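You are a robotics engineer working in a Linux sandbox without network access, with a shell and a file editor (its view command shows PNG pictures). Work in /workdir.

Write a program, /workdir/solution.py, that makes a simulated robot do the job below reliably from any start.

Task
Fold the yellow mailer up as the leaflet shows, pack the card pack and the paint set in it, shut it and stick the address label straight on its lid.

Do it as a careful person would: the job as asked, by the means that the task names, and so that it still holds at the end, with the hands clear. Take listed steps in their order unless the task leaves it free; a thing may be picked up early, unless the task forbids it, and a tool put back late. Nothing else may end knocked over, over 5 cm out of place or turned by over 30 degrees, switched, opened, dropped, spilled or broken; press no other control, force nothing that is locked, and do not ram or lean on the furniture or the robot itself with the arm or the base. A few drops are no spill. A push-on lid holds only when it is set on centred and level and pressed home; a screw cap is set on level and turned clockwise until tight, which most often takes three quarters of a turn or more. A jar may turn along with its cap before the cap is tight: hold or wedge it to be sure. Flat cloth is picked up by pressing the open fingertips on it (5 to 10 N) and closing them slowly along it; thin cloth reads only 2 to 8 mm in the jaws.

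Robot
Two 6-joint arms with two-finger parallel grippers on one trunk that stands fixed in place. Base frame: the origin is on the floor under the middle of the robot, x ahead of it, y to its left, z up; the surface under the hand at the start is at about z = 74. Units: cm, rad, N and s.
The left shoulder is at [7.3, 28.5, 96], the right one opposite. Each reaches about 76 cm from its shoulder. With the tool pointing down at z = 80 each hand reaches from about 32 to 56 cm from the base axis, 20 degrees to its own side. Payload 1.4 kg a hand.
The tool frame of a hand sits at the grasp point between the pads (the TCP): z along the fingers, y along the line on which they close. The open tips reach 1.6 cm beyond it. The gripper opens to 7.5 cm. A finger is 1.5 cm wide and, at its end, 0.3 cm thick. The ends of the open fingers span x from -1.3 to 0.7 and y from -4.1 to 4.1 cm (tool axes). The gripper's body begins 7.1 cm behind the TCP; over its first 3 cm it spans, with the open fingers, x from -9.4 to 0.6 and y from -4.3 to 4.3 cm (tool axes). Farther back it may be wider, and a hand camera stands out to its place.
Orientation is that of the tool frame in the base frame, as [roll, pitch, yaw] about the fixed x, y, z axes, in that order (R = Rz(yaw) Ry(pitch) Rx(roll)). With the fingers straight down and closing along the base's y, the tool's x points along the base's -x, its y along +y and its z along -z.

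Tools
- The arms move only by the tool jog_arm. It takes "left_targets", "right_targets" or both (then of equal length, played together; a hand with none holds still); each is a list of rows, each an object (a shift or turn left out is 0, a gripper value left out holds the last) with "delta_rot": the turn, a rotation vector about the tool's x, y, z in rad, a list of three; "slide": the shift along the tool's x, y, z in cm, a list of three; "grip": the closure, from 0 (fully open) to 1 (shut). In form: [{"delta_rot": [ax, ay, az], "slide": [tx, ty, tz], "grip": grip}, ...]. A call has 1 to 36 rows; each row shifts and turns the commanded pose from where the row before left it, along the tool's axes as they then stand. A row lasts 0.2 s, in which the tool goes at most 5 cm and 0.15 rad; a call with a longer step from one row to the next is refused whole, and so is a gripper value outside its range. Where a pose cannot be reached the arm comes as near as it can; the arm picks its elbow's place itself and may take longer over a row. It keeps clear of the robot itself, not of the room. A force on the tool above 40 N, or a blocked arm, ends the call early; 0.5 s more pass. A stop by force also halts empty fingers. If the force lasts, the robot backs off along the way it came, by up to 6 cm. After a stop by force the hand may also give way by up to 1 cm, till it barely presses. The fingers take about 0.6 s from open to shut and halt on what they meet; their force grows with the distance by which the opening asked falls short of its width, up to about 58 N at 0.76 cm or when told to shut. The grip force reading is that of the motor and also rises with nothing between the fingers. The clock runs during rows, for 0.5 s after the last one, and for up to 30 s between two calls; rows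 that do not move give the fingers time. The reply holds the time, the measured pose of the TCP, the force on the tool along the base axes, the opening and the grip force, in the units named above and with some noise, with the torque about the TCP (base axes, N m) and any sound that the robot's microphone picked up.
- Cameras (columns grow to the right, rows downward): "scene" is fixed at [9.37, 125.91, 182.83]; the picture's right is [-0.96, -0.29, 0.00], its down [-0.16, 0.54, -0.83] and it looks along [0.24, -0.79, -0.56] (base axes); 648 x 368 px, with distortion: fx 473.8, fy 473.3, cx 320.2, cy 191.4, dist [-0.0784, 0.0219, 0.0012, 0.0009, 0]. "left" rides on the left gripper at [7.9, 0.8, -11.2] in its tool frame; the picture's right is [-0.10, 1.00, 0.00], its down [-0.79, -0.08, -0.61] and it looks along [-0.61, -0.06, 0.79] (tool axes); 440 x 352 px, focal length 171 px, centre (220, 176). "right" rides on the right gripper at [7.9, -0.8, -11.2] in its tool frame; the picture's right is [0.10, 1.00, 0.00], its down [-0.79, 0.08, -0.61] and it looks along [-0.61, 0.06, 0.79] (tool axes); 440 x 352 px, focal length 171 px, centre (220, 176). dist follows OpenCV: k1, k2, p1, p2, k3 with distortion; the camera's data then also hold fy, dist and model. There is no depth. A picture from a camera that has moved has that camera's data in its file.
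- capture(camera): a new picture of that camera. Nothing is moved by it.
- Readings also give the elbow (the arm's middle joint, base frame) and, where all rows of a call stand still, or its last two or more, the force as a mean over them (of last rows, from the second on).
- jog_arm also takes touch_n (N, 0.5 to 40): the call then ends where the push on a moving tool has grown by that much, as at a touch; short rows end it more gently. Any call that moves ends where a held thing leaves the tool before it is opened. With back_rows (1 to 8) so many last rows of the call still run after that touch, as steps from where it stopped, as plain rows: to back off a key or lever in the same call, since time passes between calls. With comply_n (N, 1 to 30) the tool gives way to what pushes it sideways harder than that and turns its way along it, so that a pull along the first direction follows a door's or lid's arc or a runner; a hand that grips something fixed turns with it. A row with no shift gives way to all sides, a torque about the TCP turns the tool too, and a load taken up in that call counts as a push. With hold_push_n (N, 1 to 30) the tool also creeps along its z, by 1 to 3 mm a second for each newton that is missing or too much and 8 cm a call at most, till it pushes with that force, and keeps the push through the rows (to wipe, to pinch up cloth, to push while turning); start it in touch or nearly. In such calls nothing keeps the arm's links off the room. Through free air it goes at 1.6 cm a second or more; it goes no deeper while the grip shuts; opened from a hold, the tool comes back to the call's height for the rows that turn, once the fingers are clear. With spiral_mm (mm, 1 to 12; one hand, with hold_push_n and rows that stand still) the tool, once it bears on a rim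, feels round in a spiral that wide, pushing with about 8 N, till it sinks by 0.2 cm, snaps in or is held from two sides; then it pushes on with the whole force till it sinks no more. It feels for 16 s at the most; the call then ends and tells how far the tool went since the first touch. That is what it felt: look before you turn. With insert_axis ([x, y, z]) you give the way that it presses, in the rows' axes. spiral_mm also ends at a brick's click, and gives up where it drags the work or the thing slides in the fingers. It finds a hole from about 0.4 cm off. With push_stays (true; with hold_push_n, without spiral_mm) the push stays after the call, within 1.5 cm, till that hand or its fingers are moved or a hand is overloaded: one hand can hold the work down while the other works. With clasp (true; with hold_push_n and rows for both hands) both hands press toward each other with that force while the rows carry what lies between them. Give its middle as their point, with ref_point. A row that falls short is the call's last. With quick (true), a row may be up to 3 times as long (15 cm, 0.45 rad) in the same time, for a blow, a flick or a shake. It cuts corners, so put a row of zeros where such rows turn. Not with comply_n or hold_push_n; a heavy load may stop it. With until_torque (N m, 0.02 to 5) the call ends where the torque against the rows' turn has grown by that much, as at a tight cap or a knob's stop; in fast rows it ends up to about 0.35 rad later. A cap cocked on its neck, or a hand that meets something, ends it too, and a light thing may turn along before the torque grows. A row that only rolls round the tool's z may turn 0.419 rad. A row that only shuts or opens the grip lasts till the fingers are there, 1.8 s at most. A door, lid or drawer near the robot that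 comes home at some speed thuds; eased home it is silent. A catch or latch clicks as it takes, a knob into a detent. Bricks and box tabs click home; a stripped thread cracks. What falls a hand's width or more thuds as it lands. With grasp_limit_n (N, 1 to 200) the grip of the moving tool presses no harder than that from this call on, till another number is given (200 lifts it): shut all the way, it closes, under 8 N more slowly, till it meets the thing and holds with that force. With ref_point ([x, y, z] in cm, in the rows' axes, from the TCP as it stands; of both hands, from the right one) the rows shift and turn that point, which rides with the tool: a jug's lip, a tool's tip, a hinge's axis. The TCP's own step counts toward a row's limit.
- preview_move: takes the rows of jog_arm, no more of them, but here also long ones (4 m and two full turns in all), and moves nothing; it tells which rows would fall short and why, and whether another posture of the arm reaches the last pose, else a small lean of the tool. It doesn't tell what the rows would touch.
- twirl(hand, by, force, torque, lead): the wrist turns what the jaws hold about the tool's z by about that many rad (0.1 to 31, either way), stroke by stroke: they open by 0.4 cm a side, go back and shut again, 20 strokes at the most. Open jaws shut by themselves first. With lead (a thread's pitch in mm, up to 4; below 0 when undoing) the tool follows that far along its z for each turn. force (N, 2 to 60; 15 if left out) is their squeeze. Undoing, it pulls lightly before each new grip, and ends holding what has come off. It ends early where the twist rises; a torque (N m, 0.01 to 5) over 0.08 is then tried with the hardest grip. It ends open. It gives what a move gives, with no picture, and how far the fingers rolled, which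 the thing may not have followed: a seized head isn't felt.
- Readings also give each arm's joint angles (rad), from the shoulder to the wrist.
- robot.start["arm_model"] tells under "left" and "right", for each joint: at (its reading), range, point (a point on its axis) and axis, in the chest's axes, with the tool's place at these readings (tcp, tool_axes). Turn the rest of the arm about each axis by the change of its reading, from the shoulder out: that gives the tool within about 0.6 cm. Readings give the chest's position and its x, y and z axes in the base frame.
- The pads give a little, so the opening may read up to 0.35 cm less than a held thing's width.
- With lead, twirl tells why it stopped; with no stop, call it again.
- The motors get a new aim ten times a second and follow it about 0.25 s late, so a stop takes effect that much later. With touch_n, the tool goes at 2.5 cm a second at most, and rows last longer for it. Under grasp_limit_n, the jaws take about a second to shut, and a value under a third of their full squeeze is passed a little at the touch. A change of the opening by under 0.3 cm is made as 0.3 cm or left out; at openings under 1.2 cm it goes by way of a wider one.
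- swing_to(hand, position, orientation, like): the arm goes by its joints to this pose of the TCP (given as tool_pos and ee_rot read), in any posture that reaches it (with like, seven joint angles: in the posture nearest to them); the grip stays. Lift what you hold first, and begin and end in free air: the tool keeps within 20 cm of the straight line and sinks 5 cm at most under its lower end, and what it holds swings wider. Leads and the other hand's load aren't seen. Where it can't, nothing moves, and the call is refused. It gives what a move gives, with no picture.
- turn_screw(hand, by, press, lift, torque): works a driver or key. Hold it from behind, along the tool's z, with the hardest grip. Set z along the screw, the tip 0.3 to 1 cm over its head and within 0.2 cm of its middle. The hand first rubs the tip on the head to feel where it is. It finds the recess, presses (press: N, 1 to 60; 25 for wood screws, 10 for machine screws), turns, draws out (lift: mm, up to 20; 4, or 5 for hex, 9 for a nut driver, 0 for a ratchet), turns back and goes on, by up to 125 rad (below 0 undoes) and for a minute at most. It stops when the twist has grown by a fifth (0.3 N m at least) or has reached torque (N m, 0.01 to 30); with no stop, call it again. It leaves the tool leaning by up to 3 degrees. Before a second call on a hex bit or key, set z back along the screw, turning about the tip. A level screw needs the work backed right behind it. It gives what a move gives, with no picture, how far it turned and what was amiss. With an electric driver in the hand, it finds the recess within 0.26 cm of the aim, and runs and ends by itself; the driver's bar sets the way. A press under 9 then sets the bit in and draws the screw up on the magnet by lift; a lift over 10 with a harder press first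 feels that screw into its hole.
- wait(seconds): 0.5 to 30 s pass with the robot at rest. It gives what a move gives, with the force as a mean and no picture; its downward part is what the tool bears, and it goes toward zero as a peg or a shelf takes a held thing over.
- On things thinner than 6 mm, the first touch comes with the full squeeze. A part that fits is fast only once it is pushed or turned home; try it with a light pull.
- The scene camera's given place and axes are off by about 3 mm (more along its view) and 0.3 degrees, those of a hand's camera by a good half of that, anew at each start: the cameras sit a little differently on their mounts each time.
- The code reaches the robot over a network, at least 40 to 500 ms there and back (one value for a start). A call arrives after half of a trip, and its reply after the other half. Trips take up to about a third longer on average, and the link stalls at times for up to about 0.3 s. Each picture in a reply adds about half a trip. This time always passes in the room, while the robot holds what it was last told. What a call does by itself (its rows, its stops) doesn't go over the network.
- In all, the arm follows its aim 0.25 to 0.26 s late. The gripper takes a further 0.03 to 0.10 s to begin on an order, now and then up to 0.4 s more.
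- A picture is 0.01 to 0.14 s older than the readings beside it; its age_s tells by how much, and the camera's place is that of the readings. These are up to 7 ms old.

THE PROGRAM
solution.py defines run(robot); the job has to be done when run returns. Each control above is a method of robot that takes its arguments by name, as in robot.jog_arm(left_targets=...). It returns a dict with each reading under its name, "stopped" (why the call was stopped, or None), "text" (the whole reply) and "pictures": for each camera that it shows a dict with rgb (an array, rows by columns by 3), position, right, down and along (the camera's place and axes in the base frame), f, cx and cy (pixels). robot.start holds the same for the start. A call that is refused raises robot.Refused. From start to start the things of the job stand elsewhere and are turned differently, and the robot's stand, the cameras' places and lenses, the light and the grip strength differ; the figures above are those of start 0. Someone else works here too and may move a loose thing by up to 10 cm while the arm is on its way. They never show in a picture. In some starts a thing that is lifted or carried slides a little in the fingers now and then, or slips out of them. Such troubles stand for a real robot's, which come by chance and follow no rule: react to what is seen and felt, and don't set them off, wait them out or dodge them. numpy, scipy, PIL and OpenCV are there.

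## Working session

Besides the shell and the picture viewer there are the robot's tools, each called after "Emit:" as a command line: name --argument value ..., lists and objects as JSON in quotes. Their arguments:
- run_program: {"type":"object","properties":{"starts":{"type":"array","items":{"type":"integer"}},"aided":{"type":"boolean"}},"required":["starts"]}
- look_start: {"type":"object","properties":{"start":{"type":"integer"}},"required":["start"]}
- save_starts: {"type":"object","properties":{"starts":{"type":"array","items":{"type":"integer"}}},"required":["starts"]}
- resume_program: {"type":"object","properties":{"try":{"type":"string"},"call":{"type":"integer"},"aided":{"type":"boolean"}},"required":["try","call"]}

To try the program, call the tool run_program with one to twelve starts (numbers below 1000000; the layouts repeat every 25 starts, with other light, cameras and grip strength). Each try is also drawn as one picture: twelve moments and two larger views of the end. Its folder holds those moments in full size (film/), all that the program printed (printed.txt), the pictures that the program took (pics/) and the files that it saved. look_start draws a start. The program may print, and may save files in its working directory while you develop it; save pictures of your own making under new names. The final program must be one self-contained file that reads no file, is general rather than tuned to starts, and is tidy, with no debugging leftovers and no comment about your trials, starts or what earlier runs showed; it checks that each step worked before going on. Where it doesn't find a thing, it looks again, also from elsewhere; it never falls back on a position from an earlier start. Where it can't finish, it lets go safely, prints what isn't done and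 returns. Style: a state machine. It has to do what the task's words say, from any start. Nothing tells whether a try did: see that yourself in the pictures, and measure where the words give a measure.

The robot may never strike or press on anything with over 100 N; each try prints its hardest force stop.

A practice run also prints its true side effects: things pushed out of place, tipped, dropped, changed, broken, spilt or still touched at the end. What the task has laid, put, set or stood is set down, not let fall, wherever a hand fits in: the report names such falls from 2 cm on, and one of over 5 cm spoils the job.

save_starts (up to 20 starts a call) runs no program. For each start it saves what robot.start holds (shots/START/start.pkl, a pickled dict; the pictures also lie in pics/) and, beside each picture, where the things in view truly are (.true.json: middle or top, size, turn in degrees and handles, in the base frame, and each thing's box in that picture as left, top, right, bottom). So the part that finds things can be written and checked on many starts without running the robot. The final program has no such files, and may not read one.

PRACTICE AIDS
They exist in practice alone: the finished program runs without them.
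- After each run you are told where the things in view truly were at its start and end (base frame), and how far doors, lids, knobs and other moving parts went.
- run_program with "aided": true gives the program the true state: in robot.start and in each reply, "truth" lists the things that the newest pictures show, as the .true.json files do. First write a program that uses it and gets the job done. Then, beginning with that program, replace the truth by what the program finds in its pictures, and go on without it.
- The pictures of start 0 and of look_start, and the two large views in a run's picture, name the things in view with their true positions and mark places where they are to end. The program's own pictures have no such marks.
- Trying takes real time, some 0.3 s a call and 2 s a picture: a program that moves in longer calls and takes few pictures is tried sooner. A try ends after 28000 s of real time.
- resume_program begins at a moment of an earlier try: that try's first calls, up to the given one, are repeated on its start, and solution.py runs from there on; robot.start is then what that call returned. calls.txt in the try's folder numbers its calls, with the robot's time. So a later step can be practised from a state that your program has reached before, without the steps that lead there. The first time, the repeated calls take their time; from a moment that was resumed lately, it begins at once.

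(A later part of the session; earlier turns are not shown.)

```bash
cd /workdir; for s in 55 59 67 66 14 60; do echo "--- $s"; grep -nE "^== CK|^Could|^END" runs/072_start$s/out.txt | sed -E 's/== CK //' | tail -n +19 | cut -c1-110 | head -24; done
```

```text
--- 55
430:483 fold the second ears in t=840 Ri=67 fr=83 Rfe=-7 Lfe=90 Rbe=73 Lo=90 Lr=80 Li=101 ba=90 Lbe=90
454:508 raise the second side wall t=890 Ri=67 fr=90 Rfe=94 Lfe=90 Rbe=92 Lo=90 Lr=78 Li=102 ba=88 Lbe=90 li=-
468:523 roll the second side wall over t=917 Ri=21 Rr=-2 fr=90 Rfe=94 Ro=43 Lfe=90 Rbe=92 Lo=90 Lr=78 Li=103 b
505:563 make room to pack t=972 Ri=91 Rr=88 fr=90 Rfe=90 Ro=90 Lfe=90 Rbe=90 Lo=90 Lr=76 Li=103 ba=89 Lbe=90
507:563 pack the card pack t=972 Ri=91 Rr=88 fr=90 Rfe=90 Ro=90 Lfe=90 Rbe=90 Lo=90 Lr=76 Li=103 ba=89 Lbe=90
531:587 pack the paint set t=1008 Ri=91 Rr=88 fr=90 Rfe=90 Ro=90 Lfe=90 Rbe=90 Lo=90 Lr=76 Li=103 ba=89 Lbe=90
537:Could not pack the paint set: the paint set is not where it was.
542:595 make room to pack t=1024 Ri=91 Rr=88 fr=90 Rfe=90 Ro=90 Lfe=90 Rbe=90 Lo=90 Lr=76 Li=103 ba=89 Lbe=90
544:595 pack the paint set t=1024 Ri=91 Rr=88 fr=90 Rfe=90 Ro=90 Lfe=90 Rbe=90 Lo=90 Lr=76 Li=103 ba=89 Lbe=90
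567:618 make room to finish t=1060 Ri=91 Rr=88 fr=90 Rfe=90 Ro=90 Lfe=90 Rbe=90 Lo=90 Lr=76 Li=103 ba=89 Lbe=9
569:618 fold the right wing t=1060 Ri=91 Rr=88 fr=90 Rfe=90 Ro=90 Lfe=90 Rbe=90 Lo=90 Lr=76 Li=103 ba=89 Lbe=9
585:633 fold the left wing t=1092 Ri=91 Rr=88 fr=90 Rfe=90 Ro=90 Lfe=90 Rbe=90 Lo=90 Lr=74 Li=105 ba=89 Rw=96 
601:648 fold the tuck flap t=1124 Ri=92 Rr=87 fr=90 Rfe=90 Ro=90 Lfe=90 Rbe=90 Lo=90 Lr=74 Li=105 ba=89 Rw=96 
610:Could not fold the tuck flap: the flap is not between the fingers.
619:666 make room to finish t=1161 Ri=92 Rr=87 fr=90 Rfe=90 Ro=90 Lfe=90 Rbe=90 Lo=90 Lr=74 Li=105 ba=89 Rw=96
621:666 fold the tuck flap t=1161 Ri=92 Rr=87 fr=90 Rfe=90 Ro=90 Lfe=90 Rbe=90 Lo=90 Lr=74 Li=105 ba=89 Rw=96 
633:Could not fold the tuck flap: the flap is not between the fingers.
640:685 make room to finish t=1196 Ri=92 Rr=87 fr=90 Rfe=90 Ro=90 Lfe=90 Rbe=90 Lo=90 Lr=74 Li=105 ba=89 Rw=96
642:685 fold the tuck flap t=1196 Ri=92 Rr=87 fr=90 Rfe=90 Ro=90 Lfe=90 Rbe=90 Lo=90 Lr=74 Li=105 ba=89 Rw=96 
654:699 shut the lid t=1224 Ri=92 Rr=87 fr=90 Rfe=90 Ro=90 Lfe=90 Rbe=90 Lo=90 Lr=74 Li=105 ba=91 Rw=96 Lbe=90
679:725 stick the label on t=1260 Ri=93 Rr=86 fr=89 Rfe=90 Ro=90 Lfe=90 Rbe=90 Lo=90 Lr=74 Li=105 ba=91 Rw=95 
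701:Could not stick the label on: a pose was out of reach.
709:754 make room to finish t=1317 Ri=93 Rr=86 fr=89 Rfe=90 Ro=90 Lfe=90 Rbe=90 Lo=90 Lr=74 Li=105 ba=91 Rw=95
710:754 stick the label on t=1317 Ri=93 Rr=86 fr=89 Rfe=90 Ro=90 Lfe=90 Rbe=90 Lo=90 Lr=74 Li=105 ba=91 Rw=95 
--- 59
461:514 fold the second ears in t=859 Ri=52 Rbe=58 fr=90 Rfe=-31 Lfe=-68 ba=90 Lo=90 Lr=80 Lbe=90 Li=99
490:543 raise the second side wall t=902 Ri=52 Rbe=93 fr=90 Rfe=83 Lfe=-72 ba=90 Lo=90 Lr=79 Lbe=90 Li=102
503:557 roll the second side wall over t=928 Ri=18 Rr=-2 Rbe=93 Ro=44 fr=89 Rfe=85 Lfe=-71 ba=90 Lo=90 Lr=78 L
541:596 make room to pack t=976 Ri=101 Rr=78 Rbe=90 Ro=90 fr=88 Rfe=90 Lfe=-67 ba=89 Lo=90 Lr=76 Lbe=90 Li=103
543:596 pack the card pack t=976 Ri=101 Rr=78 Rbe=90 Ro=90 fr=88 Rfe=90 Lfe=-67 ba=89 Lo=90 Lr=76 Lbe=90 Li=10
564:617 pack the paint set t=1012 Ri=101 Rr=78 Rbe=90 Ro=90 fr=88 Rfe=90 Lfe=-67 ba=89 Lo=90 Lr=76 Lbe=90 Li=1
592:644 make room to finish t=1058 Ri=101 Rr=78 Rbe=90 Ro=90 fr=88 Rfe=90 Lfe=-67 ba=89 Lo=90 Lr=76 Lbe=90 Li=
594:644 fold the right wing t=1058 Ri=101 Rr=78 Rbe=90 Ro=90 fr=88 Rfe=90 Lfe=-67 ba=89 Lo=90 Lr=76 Lbe=90 Li=
609:658 fold the left wing t=1082 Ri=101 Rr=78 Rbe=90 Ro=90 fr=88 Rw=95 Rfe=90 Lfe=-67 ba=89 Lo=90 Lr=75 Lbe=9
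624:673 fold the tuck flap t=1112 Ri=102 Rr=77 Rbe=90 Ro=90 fr=88 Rw=95 Rfe=90 Lfe=-67 ba=89 Lo=90 Lr=75 Lbe=9
637:688 shut the lid t=1140 Ri=102 Rr=77 Rbe=90 Ro=90 fr=88 Rw=95 Rfe=90 Lfe=-67 ba=91 li=28 Lo=90 Lr=75 Lbe=9
641:Could not shut the lid: the mailer has moved.
648:698 make room to finish t=1154 Ri=102 Rr=77 Rbe=90 Ro=90 fr=88 Rw=95 Rfe=90 Lfe=-67 ba=91 li=28 Lo=90 Lr=7
662:Could not fold the tuck flap: the mailer does not look as it should.
667:Could not make room to finish: the mailer does not look as it should.
669:Could not make room to finish: the mailer does not look as it should.
671:Could not make room to finish: the mailer does not look as it should.
673:Could not make room to finish: the mailer does not look as it should.
675:Could not make room to finish: the mailer does not look as it should.
676:END make room to finish t=1188
--- 67
467:526 fold the second ears in t=849 Rfe=90 Lfe=-33 fr=90 Rr=78 Ri=101 Ro=90 Lbe=63 Li=68 ba=90 Rbe=90
496:555 raise the second side wall t=900 Rfe=90 Lfe=94 fr=90 Rr=77 Ri=104 Ro=90 Lbe=94 Li=68 ba=90 Rbe=90
509:569 roll the second side wall over t=922 Rfe=90 Lo=45 Lfe=94 fr=90 Rr=76 Ri=104 Ro=90 Lbe=94 Li=21 ba=90 R
545:608 make room to pack t=966 Rfe=90 Lo=90 Lfe=90 fr=90 Lr=87 Rr=75 Ri=104 Ro=90 Lbe=90 Li=92 ba=89 Rbe=90
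547:608 pack the card pack t=966 Rfe=90 Lo=90 Lfe=90 fr=90 Lr=87 Rr=75 Ri=104 Ro=90 Lbe=90 Li=92 ba=89 Rbe=90
563:Could not pack the card pack: stopped in row 7 (right hand): the held thing left the tool; the commanded p
576:631 make room to pack t=1003 Rfe=90 Lo=90 Lfe=90 fr=89 Lr=87 Rr=75 Ri=104 Ro=90 Lbe=90 Li=92 ba=89 Rbe=90
578:631 pack the card pack t=1003 Rfe=90 Lo=90 Lfe=90 fr=89 Lr=87 Rr=75 Ri=104 Ro=90 Lbe=90 Li=92 ba=89 Rbe=90
583:Could not pack the card pack: something has been moved.
591:640 make room to pack t=1018 Rfe=90 Lo=90 Lfe=90 fr=89 Lr=87 Rr=75 Ri=104 Ro=90 Lbe=90 Li=92 ba=89 Rbe=90
593:640 pack the card pack t=1018 Rfe=90 Lo=90 Lfe=90 fr=89 Lr=87 Rr=75 Ri=104 Ro=90 Lbe=90 Li=92 ba=89 Rbe=90
610:658 pack the paint set t=1045 Rfe=90 Lo=90 Lfe=90 fr=89 Lr=87 Rr=75 Ri=104 Ro=90 Lbe=90 Li=92 ba=89 Rbe=90
642:689 make room to finish t=1088 Rfe=90 Lo=90 Lfe=90 fr=89 Lr=87 Rr=75 Ri=104 Ro=90 Lbe=90 Li=92 ba=89 Rbe=9
644:689 fold the right wing t=1088 Rfe=90 Lo=90 Lfe=90 fr=89 Lr=87 Rr=75 Ri=104 Ro=90 Lbe=90 Li=92 ba=89 Rbe=9
659:703 fold the left wing t=1117 Rfe=90 Lo=90 Lfe=90 fr=89 Lr=85 Rr=75 Ri=104 Ro=90 Lbe=90 Li=94 ba=89 Rbe=90
675:718 fold the tuck flap t=1144 Rfe=90 Lo=90 Lfe=90 fr=89 Lr=85 Rr=74 Ri=106 Ro=90 Lbe=90 Li=94 ba=88 Lw=93 
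689:Could not fold the tuck flap: the mailer does not look as it should.
696:741 make room to finish t=1189 Rfe=90 Lo=90 Lfe=90 fr=90 Lr=84 Rr=73 Ri=106 Ro=90 Lbe=90 Li=95 ba=91 Lw=93
702:Could not make room to finish: no flap to drag the mailer by.
706:748 make room to finish t=1204 Rfe=90 Lo=90 Lfe=90 fr=90 Lr=84 Rr=73 Ri=106 Ro=90 Lbe=90 Li=95 ba=91 Lw=93
712:Could not make room to finish: no flap to drag the mailer by.
718:757 make room to finish t=1226 Rfe=90 Lo=90 Lfe=90 fr=90 Lr=84 Rr=73 Ri=106 Ro=90 Lbe=90 Li=95 ba=91 Lw=93
724:Could not make room to finish: no flap to drag the mailer by.
730:766 make room to finish t=1242 Rfe=90 Lo=90 Lfe=90 fr=90 Lr=84 Rr=73 Ri=106 Ro=90 Lbe=90 Li=95 ba=91 Lw=93
--- 66
348:392 make room to fold the first side t=708 Ri=68 fr=85 Lfe=91 Rfe=-12 Rbe=72 Lo=47 ba=43 Li=18 Lbe=93
361:Could not raise the back wall: the flap is not between the fingers.
368:411 make room to fold the first side t=741 Ri=68 fr=85 Lfe=91 Rfe=-12 Rbe=72 Lo=46 ba=42 Li=18 Lbe=93
381:Could not raise the back wall: the flap is not between the fingers.
388:430 make room to fold the first side t=775 Ri=68 fr=68 Lfe=91 Rfe=-9 Rbe=72 Lo=46 ba=42 Li=18 Lbe=93
417:459 roll the first side wall over t=828 Ri=68 fr=85 Lfe=91 Rfe=-9 Rbe=77 Lo=46 ba=92 Li=18 Lbe=92
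497:544 make room to fold the second side t=946 Ri=68 fr=88 Lfe=90 Rfe=-9 Rbe=72 Lo=90 ba=91 Lr=80 Li=101 Lbe=
499:544 fold the second ears in t=946 Ri=68 fr=88 Lfe=90 Rfe=-9 Rbe=72 Lo=90 ba=91 Lr=80 Li=101 Lbe=90
506:552 raise the second side wall t=960 Ri=68 fr=88 Lfe=90 Rfe=96 Rbe=72 Lo=90 ba=90 Lr=80 Li=101 Lbe=90
521:Could not raise the second side wall: a pose was out of reach.
530:577 make room to fold the second side t=1003 Ri=22 fr=88 Ro=42 Lfe=90 Rfe=96 Rbe=82 Lo=90 ba=86 Lr=78 Li=1
532:577 raise the second side wall t=1003 Ri=22 fr=88 Ro=42 Lfe=90 Rfe=96 Rbe=82 Lo=90 ba=86 Lr=78 Li=102 Lbe=
533:577 roll the second side wall over t=1003 Ri=22 fr=88 Ro=42 Lfe=90 Rfe=96 Rbe=82 Lo=90 ba=86 Lr=78 Li=102 
582:628 make room to pack t=1076 Ri=93 Rr=86 fr=88 Ro=90 Lfe=90 Rfe=90 Rbe=90 Lo=90 ba=89 Lr=76 Li=103 Lbe=90
584:628 pack the card pack t=1076 Ri=93 Rr=86 fr=88 Ro=90 Lfe=90 Rfe=90 Rbe=90 Lo=90 ba=89 Lr=76 Li=103 Lbe=90
606:650 pack the paint set t=1113 Ri=93 Rr=86 fr=89 Ro=90 Lfe=90 Rfe=90 Rbe=90 Lo=90 ba=89 Lr=76 Li=103 Lbe=90
627:671 make room to finish t=1145 Ri=93 Rr=86 fr=89 Ro=90 Lfe=90 Rfe=90 Rbe=90 Lo=90 ba=89 Lr=76 Li=103 Lbe=9
629:671 fold the right wing t=1145 Ri=93 Rr=86 fr=89 Ro=90 Lfe=90 Rfe=90 Rbe=90 Lo=90 ba=89 Lr=76 Li=103 Lbe=9
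644:686 fold the left wing t=1179 Ri=93 Rr=86 fr=89 Ro=90 Lfe=90 Rfe=90 Rbe=90 Lo=90 Rw=96 ba=89 Lr=75 Li=104 
656:Could not fold the left wing: the mailer does not look as it should.
664:703 make room to finish t=1212 Ri=95 Rr=84 fr=89 Ro=90 Lfe=90 Rfe=90 Rbe=90 Lo=90 Rw=96 ba=89 Lr=75 Li=104
666:703 fold the left wing t=1212 Ri=95 Rr=84 fr=89 Ro=90 Lfe=90 Rfe=90 Rbe=90 Lo=90 Rw=96 ba=89 Lr=75 Li=104 
681:717 fold the tuck flap t=1240 Ri=97 Rr=82 fr=89 Ro=90 Lfe=90 Rfe=90 Rbe=90 Lo=90 Rw=96 ba=89 Lr=75 Li=104 
697:734 shut the lid t=1269 Ri=97 Rr=82 fr=90 Ro=90 Lfe=90 Rfe=90 Rbe=90 Lo=90 Rw=96 ba=91 Lr=75 Li=104 Lbe=90
--- 14
393:444 raise the second side wall t=722 fr=90 Lfe=90 Rfe=96 Lo=90 Lr=80 Li=100 Ri=67 Rbe=91 ba=88 Lbe=90 Rw=-
406:458 roll the second side wall over t=746 fr=90 Lfe=90 Rfe=96 Lo=90 Ro=45 Lr=80 Li=100 Ri=21 Rbe=94 ba=88 L
440:493 make room to pack t=788 fr=90 Lfe=90 Rfe=90 Lo=90 Ro=90 Lr=79 Rr=79 Li=100 Ri=100 Rbe=90 ba=89 Lbe=90
442:493 pack the card pack t=788 fr=90 Lfe=90 Rfe=90 Lo=90 Ro=90 Lr=79 Rr=79 Li=100 Ri=100 Rbe=90 ba=89 Lbe=90
467:518 pack the paint set t=824 fr=90 Lfe=90 Rfe=90 Lo=90 Ro=90 Lr=79 Rr=79 Li=100 Ri=100 Rbe=90 ba=89 Lbe=90
491:542 make room to finish t=856 fr=90 Lfe=90 Rfe=90 Lo=90 Ro=90 Lr=79 Rr=79 Li=100 Ri=100 Rbe=90 ba=89 Lbe=9
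493:542 fold the right wing t=856 fr=90 Lfe=90 Rfe=90 Lo=90 Ro=90 Lr=79 Rr=79 Li=100 Ri=100 Rbe=90 ba=89 Lbe=9
509:557 fold the left wing t=884 fr=90 Lfe=90 Rfe=90 Lo=90 Ro=90 Lr=77 Rr=79 Li=102 Ri=100 Rbe=90 ba=89 Lbe=90
525:572 fold the tuck flap t=912 fr=89 Lfe=90 Rfe=90 Lo=90 Ro=90 Lr=77 Rr=78 Li=102 Ri=101 Rbe=90 ba=88 Lbe=90
541:589 shut the lid t=938 fr=89 Lfe=90 Rfe=90 Lo=90 Ro=90 Lr=77 Rr=78 Li=102 Ri=101 Rbe=90 ba=91 Lbe=90 Rw=92
568:Could not shut the lid: the lid does not stay shut.
574:623 make room to finish t=982 fr=89 Lfe=90 Rfe=90 Lo=90 Ro=90 Lr=77 Rr=78 Li=102 Ri=101 Rbe=90 ba=91 Lbe=9
576:Could not fold the right wing: no room to sweep a flap round.
585:632 make room to finish t=1000 fr=89 Lfe=90 Rfe=90 Lo=90 Ro=90 Lr=77 Rr=78 Li=102 Ri=101 Rbe=90 ba=91 Lbe=
587:Could not fold the right wing: no room to sweep a flap round.
596:641 make room to finish t=1018 fr=89 Lfe=90 Rfe=90 Lo=90 Ro=90 Lr=77 Rr=78 Li=102 Ri=101 Rbe=90 ba=91 Lbe=
598:Could not fold the left wing: no room to sweep a flap round.
607:650 make room to finish t=1040 fr=89 Lfe=90 Rfe=90 Lo=90 Ro=90 Lr=77 Rr=78 Li=102 Ri=101 Rbe=90 ba=91 Lbe=
609:Could not fold the right wing: no room to sweep a flap round.
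618:659 make room to finish t=1056 fr=89 Lfe=90 Rfe=90 Lo=90 Ro=90 Lr=77 Rr=78 Li=102 Ri=101 Rbe=90 ba=91 Lbe=
620:Could not fold the right wing: no room to sweep a flap round.
629:668 make room to finish t=1074 fr=89 Lfe=90 Rfe=90 Lo=90 Ro=90 Lr=77 Rr=78 Li=102 Ri=101 Rbe=90 ba=91 Lbe=
631:Could not fold the right wing: no room to sweep a flap round.
632:END fold the right wing t=1074
--- 60
263:293 crease the left inner wall t=504 fr=54 Ri=68 Lbe=72 Rbe=71
306:347 make room to fold the first side t=591 fr=53 Li=69 Ri=67 Lbe=71 Rbe=71
324:364 stand the front wall up t=627 fr=54 Li=69 Ri=67 Lbe=71 Rbe=71
343:385 fold the first ears in t=660 Lfe=-8 Rfe=-8 fr=84 Li=69 Ri=67 Lbe=71 Rbe=71
356:401 raise the first side wall t=685 Lfe=93 Rfe=-8 fr=75 Li=69 Ri=66 Lbe=89 Rbe=71
370:416 raise the back wall t=705 Lfe=93 Rfe=-8 Lo=47 Lr=-2 fr=71 Li=16 Ri=66 Lbe=89 Rbe=71
434:487 roll the first side wall over t=814 Lfe=92 Rfe=-8 Lo=47 fr=84 Li=17 Ri=66 Lbe=89 ba=92 Rbe=65
533:603 make room to fold the second side t=946 Lfe=90 Rfe=-8 Lo=90 Lr=79 fr=88 Li=101 Ri=66 Lbe=90 ba=90 Rbe=
535:603 fold the second ears in t=946 Lfe=90 Rfe=-8 Lo=90 Lr=79 fr=88 Li=101 Ri=66 Lbe=90 ba=90 Rbe=64
567:639 raise the second side wall t=1016 Lfe=90 Rfe=95 Lo=90 Lr=76 fr=91 Li=104 Ri=66 Lbe=90 ba=90 Rbe=94
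580:653 roll the second side wall over t=1038 Lfe=90 Rfe=95 Lo=90 Lr=76 fr=91 Li=105 Rr=-2 Ri=22 Ro=43 Lbe=90 
613:687 make room to pack t=1077 Lfe=90 Rfe=90 Lo=90 Lr=74 fr=91 Li=105 Rr=79 Ri=100 Ro=90 Lbe=90 ba=89 Rbe=90
615:687 pack the card pack t=1077 Lfe=90 Rfe=90 Lo=90 Lr=74 fr=91 Li=105 Rr=79 Ri=100 Ro=90 Lbe=90 ba=89 Rbe=9
636:708 pack the paint set t=1106 Lfe=90 Rfe=90 Lo=90 Lr=74 fr=91 Li=105 Rr=79 Ri=100 Ro=90 Lbe=90 ba=90 Rbe=9
661:733 make room to finish t=1137 Lfe=90 Rfe=90 Lo=90 Lr=74 fr=91 Li=105 Rr=79 Ri=100 Ro=90 Lbe=90 ba=90 Rbe=
663:733 fold the right wing t=1137 Lfe=90 Rfe=90 Lo=90 Lr=74 fr=91 Li=105 Rr=79 Ri=100 Ro=90 Lbe=90 ba=90 Rbe=
685:756 fold the left wing t=1176 Lfe=90 Rfe=90 Lo=90 Lr=72 fr=90 Li=108 Rr=79 Ri=100 Ro=90 Lbe=90 ba=89 Rbe=9
701:771 fold the tuck flap t=1203 Lfe=90 Rfe=90 Lo=90 Lr=72 fr=90 Li=108 Rr=78 Ri=101 Ro=90 Lbe=90 ba=89 Lw=95
716:788 shut the lid t=1239 Lfe=90 Rfe=90 Lo=50 Lr=43 fr=90 Li=77 Rr=78 Ri=101 Ro=90 Lbe=89 ba=90 li=5 Lw=94 R
741:Could not shut the lid: the mailer does not look as it should.
743:Could not make room to finish: the mailer does not look as it should.
745:Could not make room to finish: the mailer does not look as it should.
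747:Could not make room to finish: the mailer does not look as it should.
749:Could not make room to finish: the mailer does not look as it should.
```

```bash
cd /workdir; sh(){ sed -n "$2" runs/072_start$1/out.txt | sed -E 's/ F \[([-0-9]+) +([-0-9]+) +([-0-9]+) *\]/ F\1,\2,\3/; s/ lag[0-9./]+//; s/ [0-9]+s / /; s/ t0//; s/\|box/b/; s/ cpu[0-9.]+//; s/ m\[[^]]*\]//' | cut -c1-${3:-190}; }; echo 59; sh 59 624,661p; echo 67; sh 67 675,695p
```

```text
59
== CK 673 fold the tuck flap t=1112 Ri=102 Rr=77 Rbe=90 Ro=90 fr=88 Rw=95 Rfe=90 Lfe=-67 ba=89 Lo=90 Lr=75 Lbe=90 Li=104 Lw=91
 > pinch a flap left ((-2.5, 0, -1), 2.4, 35, (li=-6 tu=94)) cost 1.1 k1 li/finger0:2.7 j4:10.7
#674 r [31.1 -7.5 19.4] 0.1° F-1,0,-1 o0.00 
#676 l [-2.7 4.7 25.5] 0.3° F-2,-2,-2 o4.61 
 LOOK #678 fit 0.29 off 0.14 -0.12 -0.2° | Rw=95 Lw=91 | ERR  
#679 l [-2.5 7.6 20.6] 0.1° F3,2,1 o4.61 
#680 l [-2.5 7.6 20.5] 0.1° F-2,-4,-2 o2.29 
#681 l [-2.5 7.6 20.6] 0.8° F-2,-3,0 o1.28 tu=8 li=2 b -0.2 1.5 -0.1 -1° 
#682 l [-2.5 5.6 20.5] 0.7° F4,3,2 o0.20 tu=13 li=12 ba=91 b -0.2 5.1 0.4 -1° t4 
#684 l [-2.3 3.8 15.3] 4.3° F-1,-1,3 o0.20 tu=42 li=40 b -0.0 8.2 0.1 -3° t1 
#685 l [-3 2.4 11.3] 7.1° F1,0,2 o3.60 tu=21 li=57 b 0.1 8.3 -0.1 -2° 
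#686 l [-2.4 -0.2 20.7] 0.3° F1,1,-1 o3.60 tu=18 li=28 b 0.1 8.3 -0.1 -2° 
 LOOK #688 fit 0.00 -0.15 off -0.31 -1.53 7.9° | li=28 tu=18 Rw=95 Lw=91 | ERR li 0>16(28) tu 62>46(18) 
== CK 688 shut the lid t=1140 Ri=102 Rr=77 Rbe=90 Ro=90 fr=88 Rw=95 Rfe=90 Lfe=-67 ba=91 li=28 Lo=90 Lr=75 Lbe=90 Li=104 Lw=91 tu=18
 > shut the lid left (-1, 29) cost 2.2 k0 reach:2.5 j4:4.1
#689 l [0.2 0.6 24.1] 0.6° F-1,-1,-0 o4.21 b 0.5 1.5 -0.1 -8° 
 LOOK #691 fit 0.35 off -0.03 -0.16 0.2° | li=28 tu=18 Rw=95 Lw=91 | ERR tu 46>39(18) 
Could not shut the lid: the mailer has moved.
#692 l [-27.3 -21 19.5] 0.6° F-0,3,1 o0.00 
 LOOK #694 fit 0.43 off 0.23 -0.18 0.6° | Rw=95 Lw=91 | ERR  ?tu14 ?Rw9 ?Lw15 
#695 l [-16.6 -4.2 11.6] 0.3° F-0,-4,0 o0.00 
 LOOK #696 fit 0.27 off 0.19 -0.07 0.2° | li=28 tu=18 Rw=95 Lw=91 | ERR tu 39>33(18) ?Rw10 ?Lw15 
#697 l [-15.6 -3.8 10.9] 0.5° F-1,5,-0 o0.00 
 LOOK #698 fit 0.23 off 0.19 -0.03 0.5° | li=28 tu=18 Rw=95 Lw=91 | ERR tu 39>35(18) ?Lw15 
== CK 698 make room to finish t=1154 Ri=102 Rr=77 Rbe=90 Ro=90 fr=88 Rw=95 Rfe=90 Lfe=-67 ba=91 li=28 Lo=90 Lr=75 Lbe=90 Li=104 Lw=91 tu=18
 EFFORTS 49 -0 -96: 1.5
 > pinch a flap left ((0, 0, -1), 2.4, 35.1, (li=-6 tu=94)) cost 0.4 k3 li/finger0:3.8 j4:7.8
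#699 l [0.1 -6.7 21.5] 0.2° F-2,-1,1 o4.58 
 LOOK #701 fit 0.24 off 0.26 -0.12 0.0° | li=28 tu=18 Rw=95 Lw=91 | ERR tu 35>32(18) 
#702 l [-0.2 -1.4 18.4] 0.6° F-1,-2,-0 o4.58 
#703 l [0.1 -1.3 18.6] 0.3° F-1,-1,1 o4.58 
#704 l [0.1 -1.3 18 ] 0.9° F1,1,-0 o0.75 tu=20 li=30 b -0.2 0.9 -0.1 -1° 
#705 l [0.1 -1.4 18.1] 1.0° F-0,0,0 o0.26 tu=27 li=28 b -0.3 1.2 0.1 -1° t1 
#706 l [0.1 -1.5 17.9] 1.1° F2,2,-0 o0.20 b -0.4 1.2 0.1 -1° t1 
#708 l [0.1 3.7 14.2] 6.0° F-1,-2,2 o0.20 tu=33 li=49 b -0.6 9.4 0.2 -2° t2 
#709 l [-0.5 2 10 ] 8.2° F0,0,1 o3.57 tu=22 li=64 b -0.6 9.4 -0.1 -1° 
#710 l [0.2 -0 20.7] 0.6° F2,3,-0 o3.57 tu=18 li=33 b -0.6 9.4 -0.1 -1° 
 LOOK #712 fit -0.45 -0.31 off 0.82 -9.41 1.3° | li=33 tu=18 Rw=95 Lw=90 | ERR li 0>0(33) tu 62>62(18) 
67
== CK 718 fold the tuck flap t=1144 Rfe=90 Lo=90 Lfe=90 fr=89 Lr=85 Rr=74 Ri=106 Ro=90 Lbe=90 Li=94 ba=88 Lw=93 Rbe=90 Rw=95
 > pinch a flap left ((0, 0, -1), 2.4, 35, (li=-6 tu=94)) cost 1.1 k1 li/finger0:2.7 j4:11.5
#719 r [31.6 -9.7 19.4] 0.2° F0,0,-0 o0.00 
#721 l [-0 4.1 25.7] 0.2° F-4,-2,-2 o4.59 
 LOOK #723 fit 0.41 off 0.07 0.04 0.1° | Rw=95 Lw=93 | ERR  
#724 l [0 7.3 20.8] 0.2° F1,-0,0 o4.59 
#725 l [0 7.2 20.7] 0.3° F-0,1,1 o4.59 
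#726 l [0.2 7 20.5] 0.4° F-2,-2,-1 o2.30 li=0 
#727 l [0.2 7 20.3] 1.9° F-5,-4,1 o0.22 tu=18 li=9 ba=91 b -0.1 5.0 0.2 -1° t2 
#728 l [0.2 5.1 20.5] 0.7° F4,3,1 o0.22 tu=14 li=13 b -0.2 5.0 0.4 -1° t5 
#730 l [-0.2 3.9 15.6] 3.4° F-0,0,2 o0.22 tu=28 li=42 b -0.5 11.9 1.5 -2° t14 
#731 l [-0.4 2.6 11.2] 6.4° F3,2,-2 o3.59 tu=14 li=59 b -0.4 12.0 0.8 -1° t9 
#732 l [0.1 -0.1 20.4] 0.2° F4,1,-1 o3.59 tu=11 li=27 b -0.4 12.1 -0.1 -1° 
 LOOK #734 fit -0.34 -0.28 off 0.58 -12.06 0.7° | li=27 tu=11 Rw=95 Lw=93 | ERR li 0>0(27) tu 62>62(11) 
Could not fold the tuck flap: the mailer does not look as it should.
#735 l [-0.1 -0.1 20.1] 0.3° F-1,1,-1 o6.08 b -0.4 12.1 -0.1 -1° 
#736 l [0.2 -6.3 23.2] 0.3° F-1,0,-2 o6.08 b -0.4 12.1 -0.1 -1° 
#737 l [-27.5 -7.3 19.4] 0.3° F1,-1,-1 o0.00 b -0.4 12.1 -0.1 -1° 
 LOOK #739 fit -0.49 0.39 off -0.19 -0.18 0.5° | tu=11 Rw=95 Lw=93 | ERR tu 62>62(11) ?li10 ?tu17 ?Rw15 ?Lw14 
#740 l [-13.2 -8.5 12.7] 0.4° F1,-2,2 o0.00 
 LOOK #741 fit -0.23 0.49 off -0.07 -0.21 0.4° | li=27 tu=11 Rw=95 Lw=93 | ERR  
```

```bash
cd /workdir; cat > dev/sh <<'E'
#!/bin/bash
# sh run range [width]
sed -n "$2" /workdir/runs/$1/out.txt | sed -E 's/ F \[([-0-9]+) +([-0-9]+) +([-0-9]+) *\]/ F\1,\2,\3/; s/ lag[0-9./]+//; s/ [0-9]+s / /; s/ t0//; s/\|box/b/; s/ cpu[0-9.]+//; s/ m\[[^]]*\]//; s/(== CK [0-9]+ [a-z ]+ t=[0-9]+).*/\1/' | cut -c1-${3:-170}
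E
chmod +x dev/sh; echo 60; dev/sh 072_start60 663,716p; echo 55; dev/sh 072_start55 601,654p
```

```text
60
== CK 733 fold the right wing t=1137
 > sweep a flap round right ((0.4/0.0, 0, -60), (1, 4), 156) cost 2.2 k5 li/finger1:1.5 j6:10.1
  best [-0.9 -0.3 -0.3 -0.3 -0.3] left (xy -9.0 -2.2 yaw -90 tilt 48, 5) other:-0.9 trunk/cam:4.9
 > hold the mailer down left (xy -9.0 -0.2 yaw -90 tilt 48, 5) cost 0.9 k1 fr/finger7:1.9 table/finger0:4.1
#734 r [24 -9.4 19.4] 0.2° F0,2,0 o0.08 
#735 l [-9 0.8 9.6] 0.3° F-3,0,1 o3.02 
 LOOK #737 fit 0.36 off 0.34 0.07 0.2° |  | ERR  
#738 l [-8.9 0.9 3.7] 0.1° F-2,-1,2 o3.02 b -0.3 -0.1 -0.1 0° 
#739 l [-9.2 0.6 3 ] 1.0° F0,-0,6 o0.85 Li=106 
 > sweep a flap round right ((0.2/0.4, 0, -90), (1, 4), 156) cost 2.3 k5 li/finger0:1.4 j6:3.4
#740 r [11.6 9.5 16.8] 0.3° F-1,-2,-1 o0.08 
 LOOK #742 fit 0.31 off -0.05 -0.11 -0.3° |  | ERR  
#743 r [6.7 8.3 12.8] 6.8° F7,-4,2 o0.07 Rw=64 Rr=79 b -0.9 0.9 0.0 3° t1 
#745 r [9.6 2.4 17.7] 1.0° F1,-1,-2 o0.08 Lr=73 Rw=33 b -0.1 -0.2 -0.1 -2° 
 LOOK #747 fit 0.22 off -0.16 -0.06 -0.8° | Rw=33 | ERR  
 > sweep a flap round right ((0.2/0.2, 0, -90), (1, 4), 156) cost 2.3 k5 tu/body:1.3 j6:1.9
#748 r [12.3 6.1 16.9] 0.5° F1,-0,0 o0.08 
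 LOOK #750 fit 0.17 off 0.03 -0.03 -0.2° | Rw=33 | ERR  
#751 r [4.5 6.3 12.3] 2.2° F2,-5,0 o0.06 Rw=172 li=-7 b -0.0 0.3 -0.1 2° 
#753 r [9.5 1.8 17.5] 0.3° F0,0,-1 o0.08 Rw=95 b -0.0 0.3 -0.1 2° 
 LOOK #755 fit 0.20 off 0.31 0.36 1.9° | Rw=95 | ERR  
#756 l [-9 1 10.4] 0.8° F1,0,-2 o3.05 Lr=72 li=-1 b -0.3 -0.3 -0.1 -1° 
== CK 756 fold the left wing t=1176
 > sweep a flap round left ((0.6/0.0, 0, 60), (-1, 4), 156) cost 2.3 k5 li/finger1:1.7 j6:4.7
  best [-0.9 -0.9 -0.9 -0.9 -0.9] right (xy 9.0 -2.2 yaw -90 tilt 48, 5) other:-0.9 Rw/finger1:2.0
 > hold the mailer down right (xy 9.0 -2.2 yaw -90 tilt 48, 5) cost 2.1 k1 fr/finger4:0.7 table/finger0:4.1
#757 l [-35.7 -8.1 19.4] 0.3° F1,-1,-1 o0.00 b -0.3 -0.3 -0.1 -1° 
#758 r [9 -1.1 9.6] 0.3° F1,0,-1 o2.96 b -0.3 -0.3 -0.1 -1° 
 LOOK #760 fit 0.29 off -0.04 0.02 0.7° | Rw=95 | ERR  
#761 r [8.9 -1 3.6] 0.6° F0,1,2 o2.96 
#762 r [9.1 -1.1 3.4] 0.7° F-0,1,5 o0.87 
 > sweep a flap round left ((0.4/-0.2, 0, 60), (-1, 4), 156) cost 2.4 k5 li/finger1:1.3 other:1.9
#763 l [-11.3 11 16.6] 0.2° F-2,-5,-0 o0.00 
 LOOK #765 fit 0.25 off -0.05 -0.22 -0.7° | Rw=95 | ERR  
#766 l [-4.3 6.6 12.6] 2.7° F-1,-5,1 o0.00 Lw=172 li=-8 
#768 l [-9.7 2.3 17.6] 0.5° F-1,-1,-1 o0.00 Lw=95 
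 LOOK #770 fit 0.26 off -0.09 0.35 -0.8° | Rw=95 Lw=95 | ERR  
#771 r [9 -1 10.7] 0.8° F-1,-0,-1 o2.96 li=-1 b 0.1 -0.4 -0.1 0° 
== CK 771 fold the tuck flap t=1203
 > pinch a flap left ((-2.5, 0, -1), 2.4, 35, (li=-6 tu=94)) cost 1.1 k1 li/finger0:2.7 reach:4.2
#772 r [24.3 -9.5 19.4] 0.2° F-1,0,-2 o0.00 b 0.1 -0.4 -0.1 0° 
#774 l [-2.5 3.9 25.6] 0.3° F-6,-4,-3 o4.60 b 0.1 -0.4 -0.1 0° 
 LOOK #776 fit 0.46 off 0.18 -0.02 0.2° | Rw=95 Lw=95 | ERR Rw 94>101(95) 
#777 l [-2.6 7.2 20.6] 0.1° F2,1,2 o4.60 
#778 l [-2.4 7.1 20.9] 0.6° F-3,-3,-1 o2.24 
#779 l [-2.5 7 20.7] 1.2° F2,2,1 o0.40 tu=18 li=9 Li=108 b -0.2 4.0 0.1 -1° t1 
#780 l [-2.4 5 20.4] 0.6° F6,4,2 o0.21 tu=15 li=14 Li=76 Lr=43 b -0.3 4.5 0.2 -0° t2 
#782 l [-2.6 3.9 17.2] 0.2° F0,-1,5 o0.21 tu=69 li=18 b -0.3 4.5 -0.1 -0° 
#783 l [-2.7 2.7 12 ] 4.2° F-1,-2,2 o3.64 tu=121 li=14 b -0.3 4.5 -0.1 -0° 
#784 l [-2.4 -0.1 20.2] 0.2° F1,1,-0 o3.63 tu=57 li=5 b -0.3 4.5 -0.1 -0° 
 LOOK #786 fit -0.19 -0.32 off -1.95 -0.98 -10.0° | li=5 tu=57 Rw=95 Lw=94 | ERR  ?Rw10 
#787 l [-1 -3.6 12.2] 0.6° F2,3,-1 o0.00 Lo=50 b 1.7 1.3 -0.1 10° 
 LOOK #788 fit 0.26 off -0.10 -0.01 -0.3° | li=5 tu=57 Rw=95 Lw=94 | ERR  
== CK 788 shut the lid t=1239
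55
== CK 648 fold the tuck flap t=1124
 > pinch a flap right ((2.5, 0, 1), 2.4, 18, (li=-6 tu=86)) cost 1.0 k1 li/finger0:3.7 j4:8.1
#649 l [-39 -9.5 19.5] 0.4° F1,2,2 o0.00 b -0.2 -0.6 -0.1 0° 
#650 r [2.3 4 26.2] 0.4° F3,-5,-1 o4.58 b -0.2 -0.6 -0.1 0° 
 LOOK #652 fit 0.29 off -0.24 -0.01 1.3° | Rw=96 Lw=92 | ERR Rw 98>120(96) li 1>9(-1) ?Rw14 
#653 r [2.5 4 20.6] 0.2° F-1,-0,1 o4.58 
#654 r [2.4 3.8 20.3] 0.2° F2,-2,-0 o1.41 
#655 r [2.3 4 20.5] 0.2° F-0,-0,-0 o0.00 
#656 r [2.3 2.5 20.1] 0.5° F-1,3,1 o0.00 
Could not fold the tuck flap: the flap is not between the fingers.
#658 r [2.3 2.2 20 ] 0.6° F1,-0,-1 o2.50 
#659 r [2.4 -0.7 26.4] 0.3° F0,-0,-2 o2.50 
#660 r [20.4 -11.8 19.6] 0.4° F1,2,0 o0.00 
 LOOK #662 fit 0.46 off 0.15 -0.18 1.3° | Rw=96 | ERR Rw 120>116(96) tu 18>18(0) ?tu13 ?Lw13 
#663 r [5.4 15.5 11.6] 0.1° F0,-6,-1 o0.00 
 LOOK #664 fit 0.41 off 0.08 -0.04 1.2° | Rw=96 Lw=92 | ERR Rw 120>107(96) Lw 92>99(92) ?Lw17 
#665 r [0.4 -1.5 12.4] 0.2° F-1,-0,1 o0.00 
 LOOK #666 fit 0.31 off 0.10 -0.06 0.8° | Rw=96 Lw=92 | ERR Rw 120>119(96) li 9>6(-1) tu 18>19(0) 
== CK 666 make room to finish t=1161
 EFFORTS 42 -9 -87: 0.0
== CK 666 fold the tuck flap t=1161
 > pinch a flap left ((-2.5, 0, -1), 2.4, 37.4, (li=-6 tu=94)) cost 0.6 k1 li/finger0:3.7 other:4.0
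#667 r [19.9 -11.5 19.4] 0.1° F1,1,-0 o0.00 
#668 l [-2.5 -0.4 24.9] 0.5° F-7,-3,-2 o4.62 
 LOOK #670 fit 0.40 off 0.32 0.07 0.0° | Rw=96 Lw=92 | ERR Rw 119>103(96) tu 19>15(0) ?Rw10 
#671 l [-3.5 6 21 ] 0.8° F-0,-1,2 o4.62 li=-4 b -0.3 -0.1 0.2 -1° t2 
#672 l [-3.6 6.2 20 ] 0.3° F0,-1,-0 o4.62 b -0.3 -0.1 0.2 -1° t3 
#673 l [-3.6 6.3 20.2] 0.3° F-1,-1,1 o4.62 b -0.3 -0.1 0.2 -1° t3 
#674 l [-3.6 6.2 20.5] 0.5° F-0,-2,1 o4.62 b -0.3 -0.1 0.2 -1° t2 
#675 l [-4 6 19.1] 2.3° F1,0,-0 o1.51 li=-1 b -0.7 0.6 -0.1 -4° 
#676 l [-3.9 6.3 19.5] 1.4° F0,1,-0 o0.08 b -0.7 0.6 -0.1 -4° 
#677 l [-3.1 5.4 19.9] 0.3° F-0,-0,-0 o0.08 b -0.7 0.6 -0.1 -4° 
Could not fold the tuck flap: the flap is not between the fingers.
#679 l [-3.4 5.5 19.4] 0.9° F0,0,0 o2.58 b -0.7 0.6 -0.1 -4° 
#680 l [-4 1.7 23.9] 1.8° F-0,1,0 o2.58 b -0.7 0.6 -0.1 -4° 
#681 l [-39.3 -8.7 19.6] 0.6° F0,3,1 o0.00 b -0.7 0.6 -0.1 -4° 
 LOOK #683 fit 0.46 off 0.06 -0.05 0.8° | Rw=96 | ERR tu 37>37(-0) ?tu15 ?Lw14 
#684 r [14.8 -3 12.8] 0.3° F0,-0,1 o0.00 
 LOOK #685 fit 0.44 off 0.07 0.05 0.9° | Rw=96 Lw=92 | ERR tu 37>16(-0) 
== CK 685 make room to finish t=1196
 EFFORTS 43 -9 -91: 0.2
== CK 685 fold the tuck flap t=1196
 > pinch a flap right ((-2.5, 0, 1), 2.4, 34, (li=-6 tu=94)) cost 0.8 k3 j4:2.8 Lw/finger5:3.0
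#687 r [-2.5 4 25.9] 0.4° F3,-2,-2 o4.62 
 LOOK #689 fit 0.41 off -0.04 0.06 0.2° | Rw=96 Lw=92 | ERR tu 16>12(-0) 
#690 r [-2.6 7.1 20.7] 0.5° F0,0,2 o4.62 
#691 r [-2.6 6.9 20.5] 0.4° F3,-4,-1 o1.57 ba=90 
#692 r [-2.7 6.9 20.5] 1.4° F-3,2,1 o0.27 tu=15 li=9 b -0.0 4.5 0.2 1° t2 
#693 r [-2.8 5.9 20.4] 0.6° F-3,4,2 o0.21 tu=13 li=11 ba=91 b -0.0 4.6 0.3 -0° t3 
#695 r [-2.6 3.9 17.2] 0.7° F-1,-1,5 o0.21 tu=67 li=20 b 0.1 4.7 -0.1 -0° 
#696 r [-2.5 3.2 13.4] 2.3° F-0,-1,4 o3.67 tu=110 li=22 b 0.1 4.7 -0.1 -0° 
#697 r [-2.6 0.1 20.4] 0.4° F-3,3,-1 o3.63 tu=56 li=9 b 0.1 4.7 -0.1 -0° 
 LOOK #699 fit 0.31 off -0.03 -0.01 0.2° | li=9 tu=56 Rw=96 Lw=92 | ERR  
== CK 699 shut the lid t=1224
```

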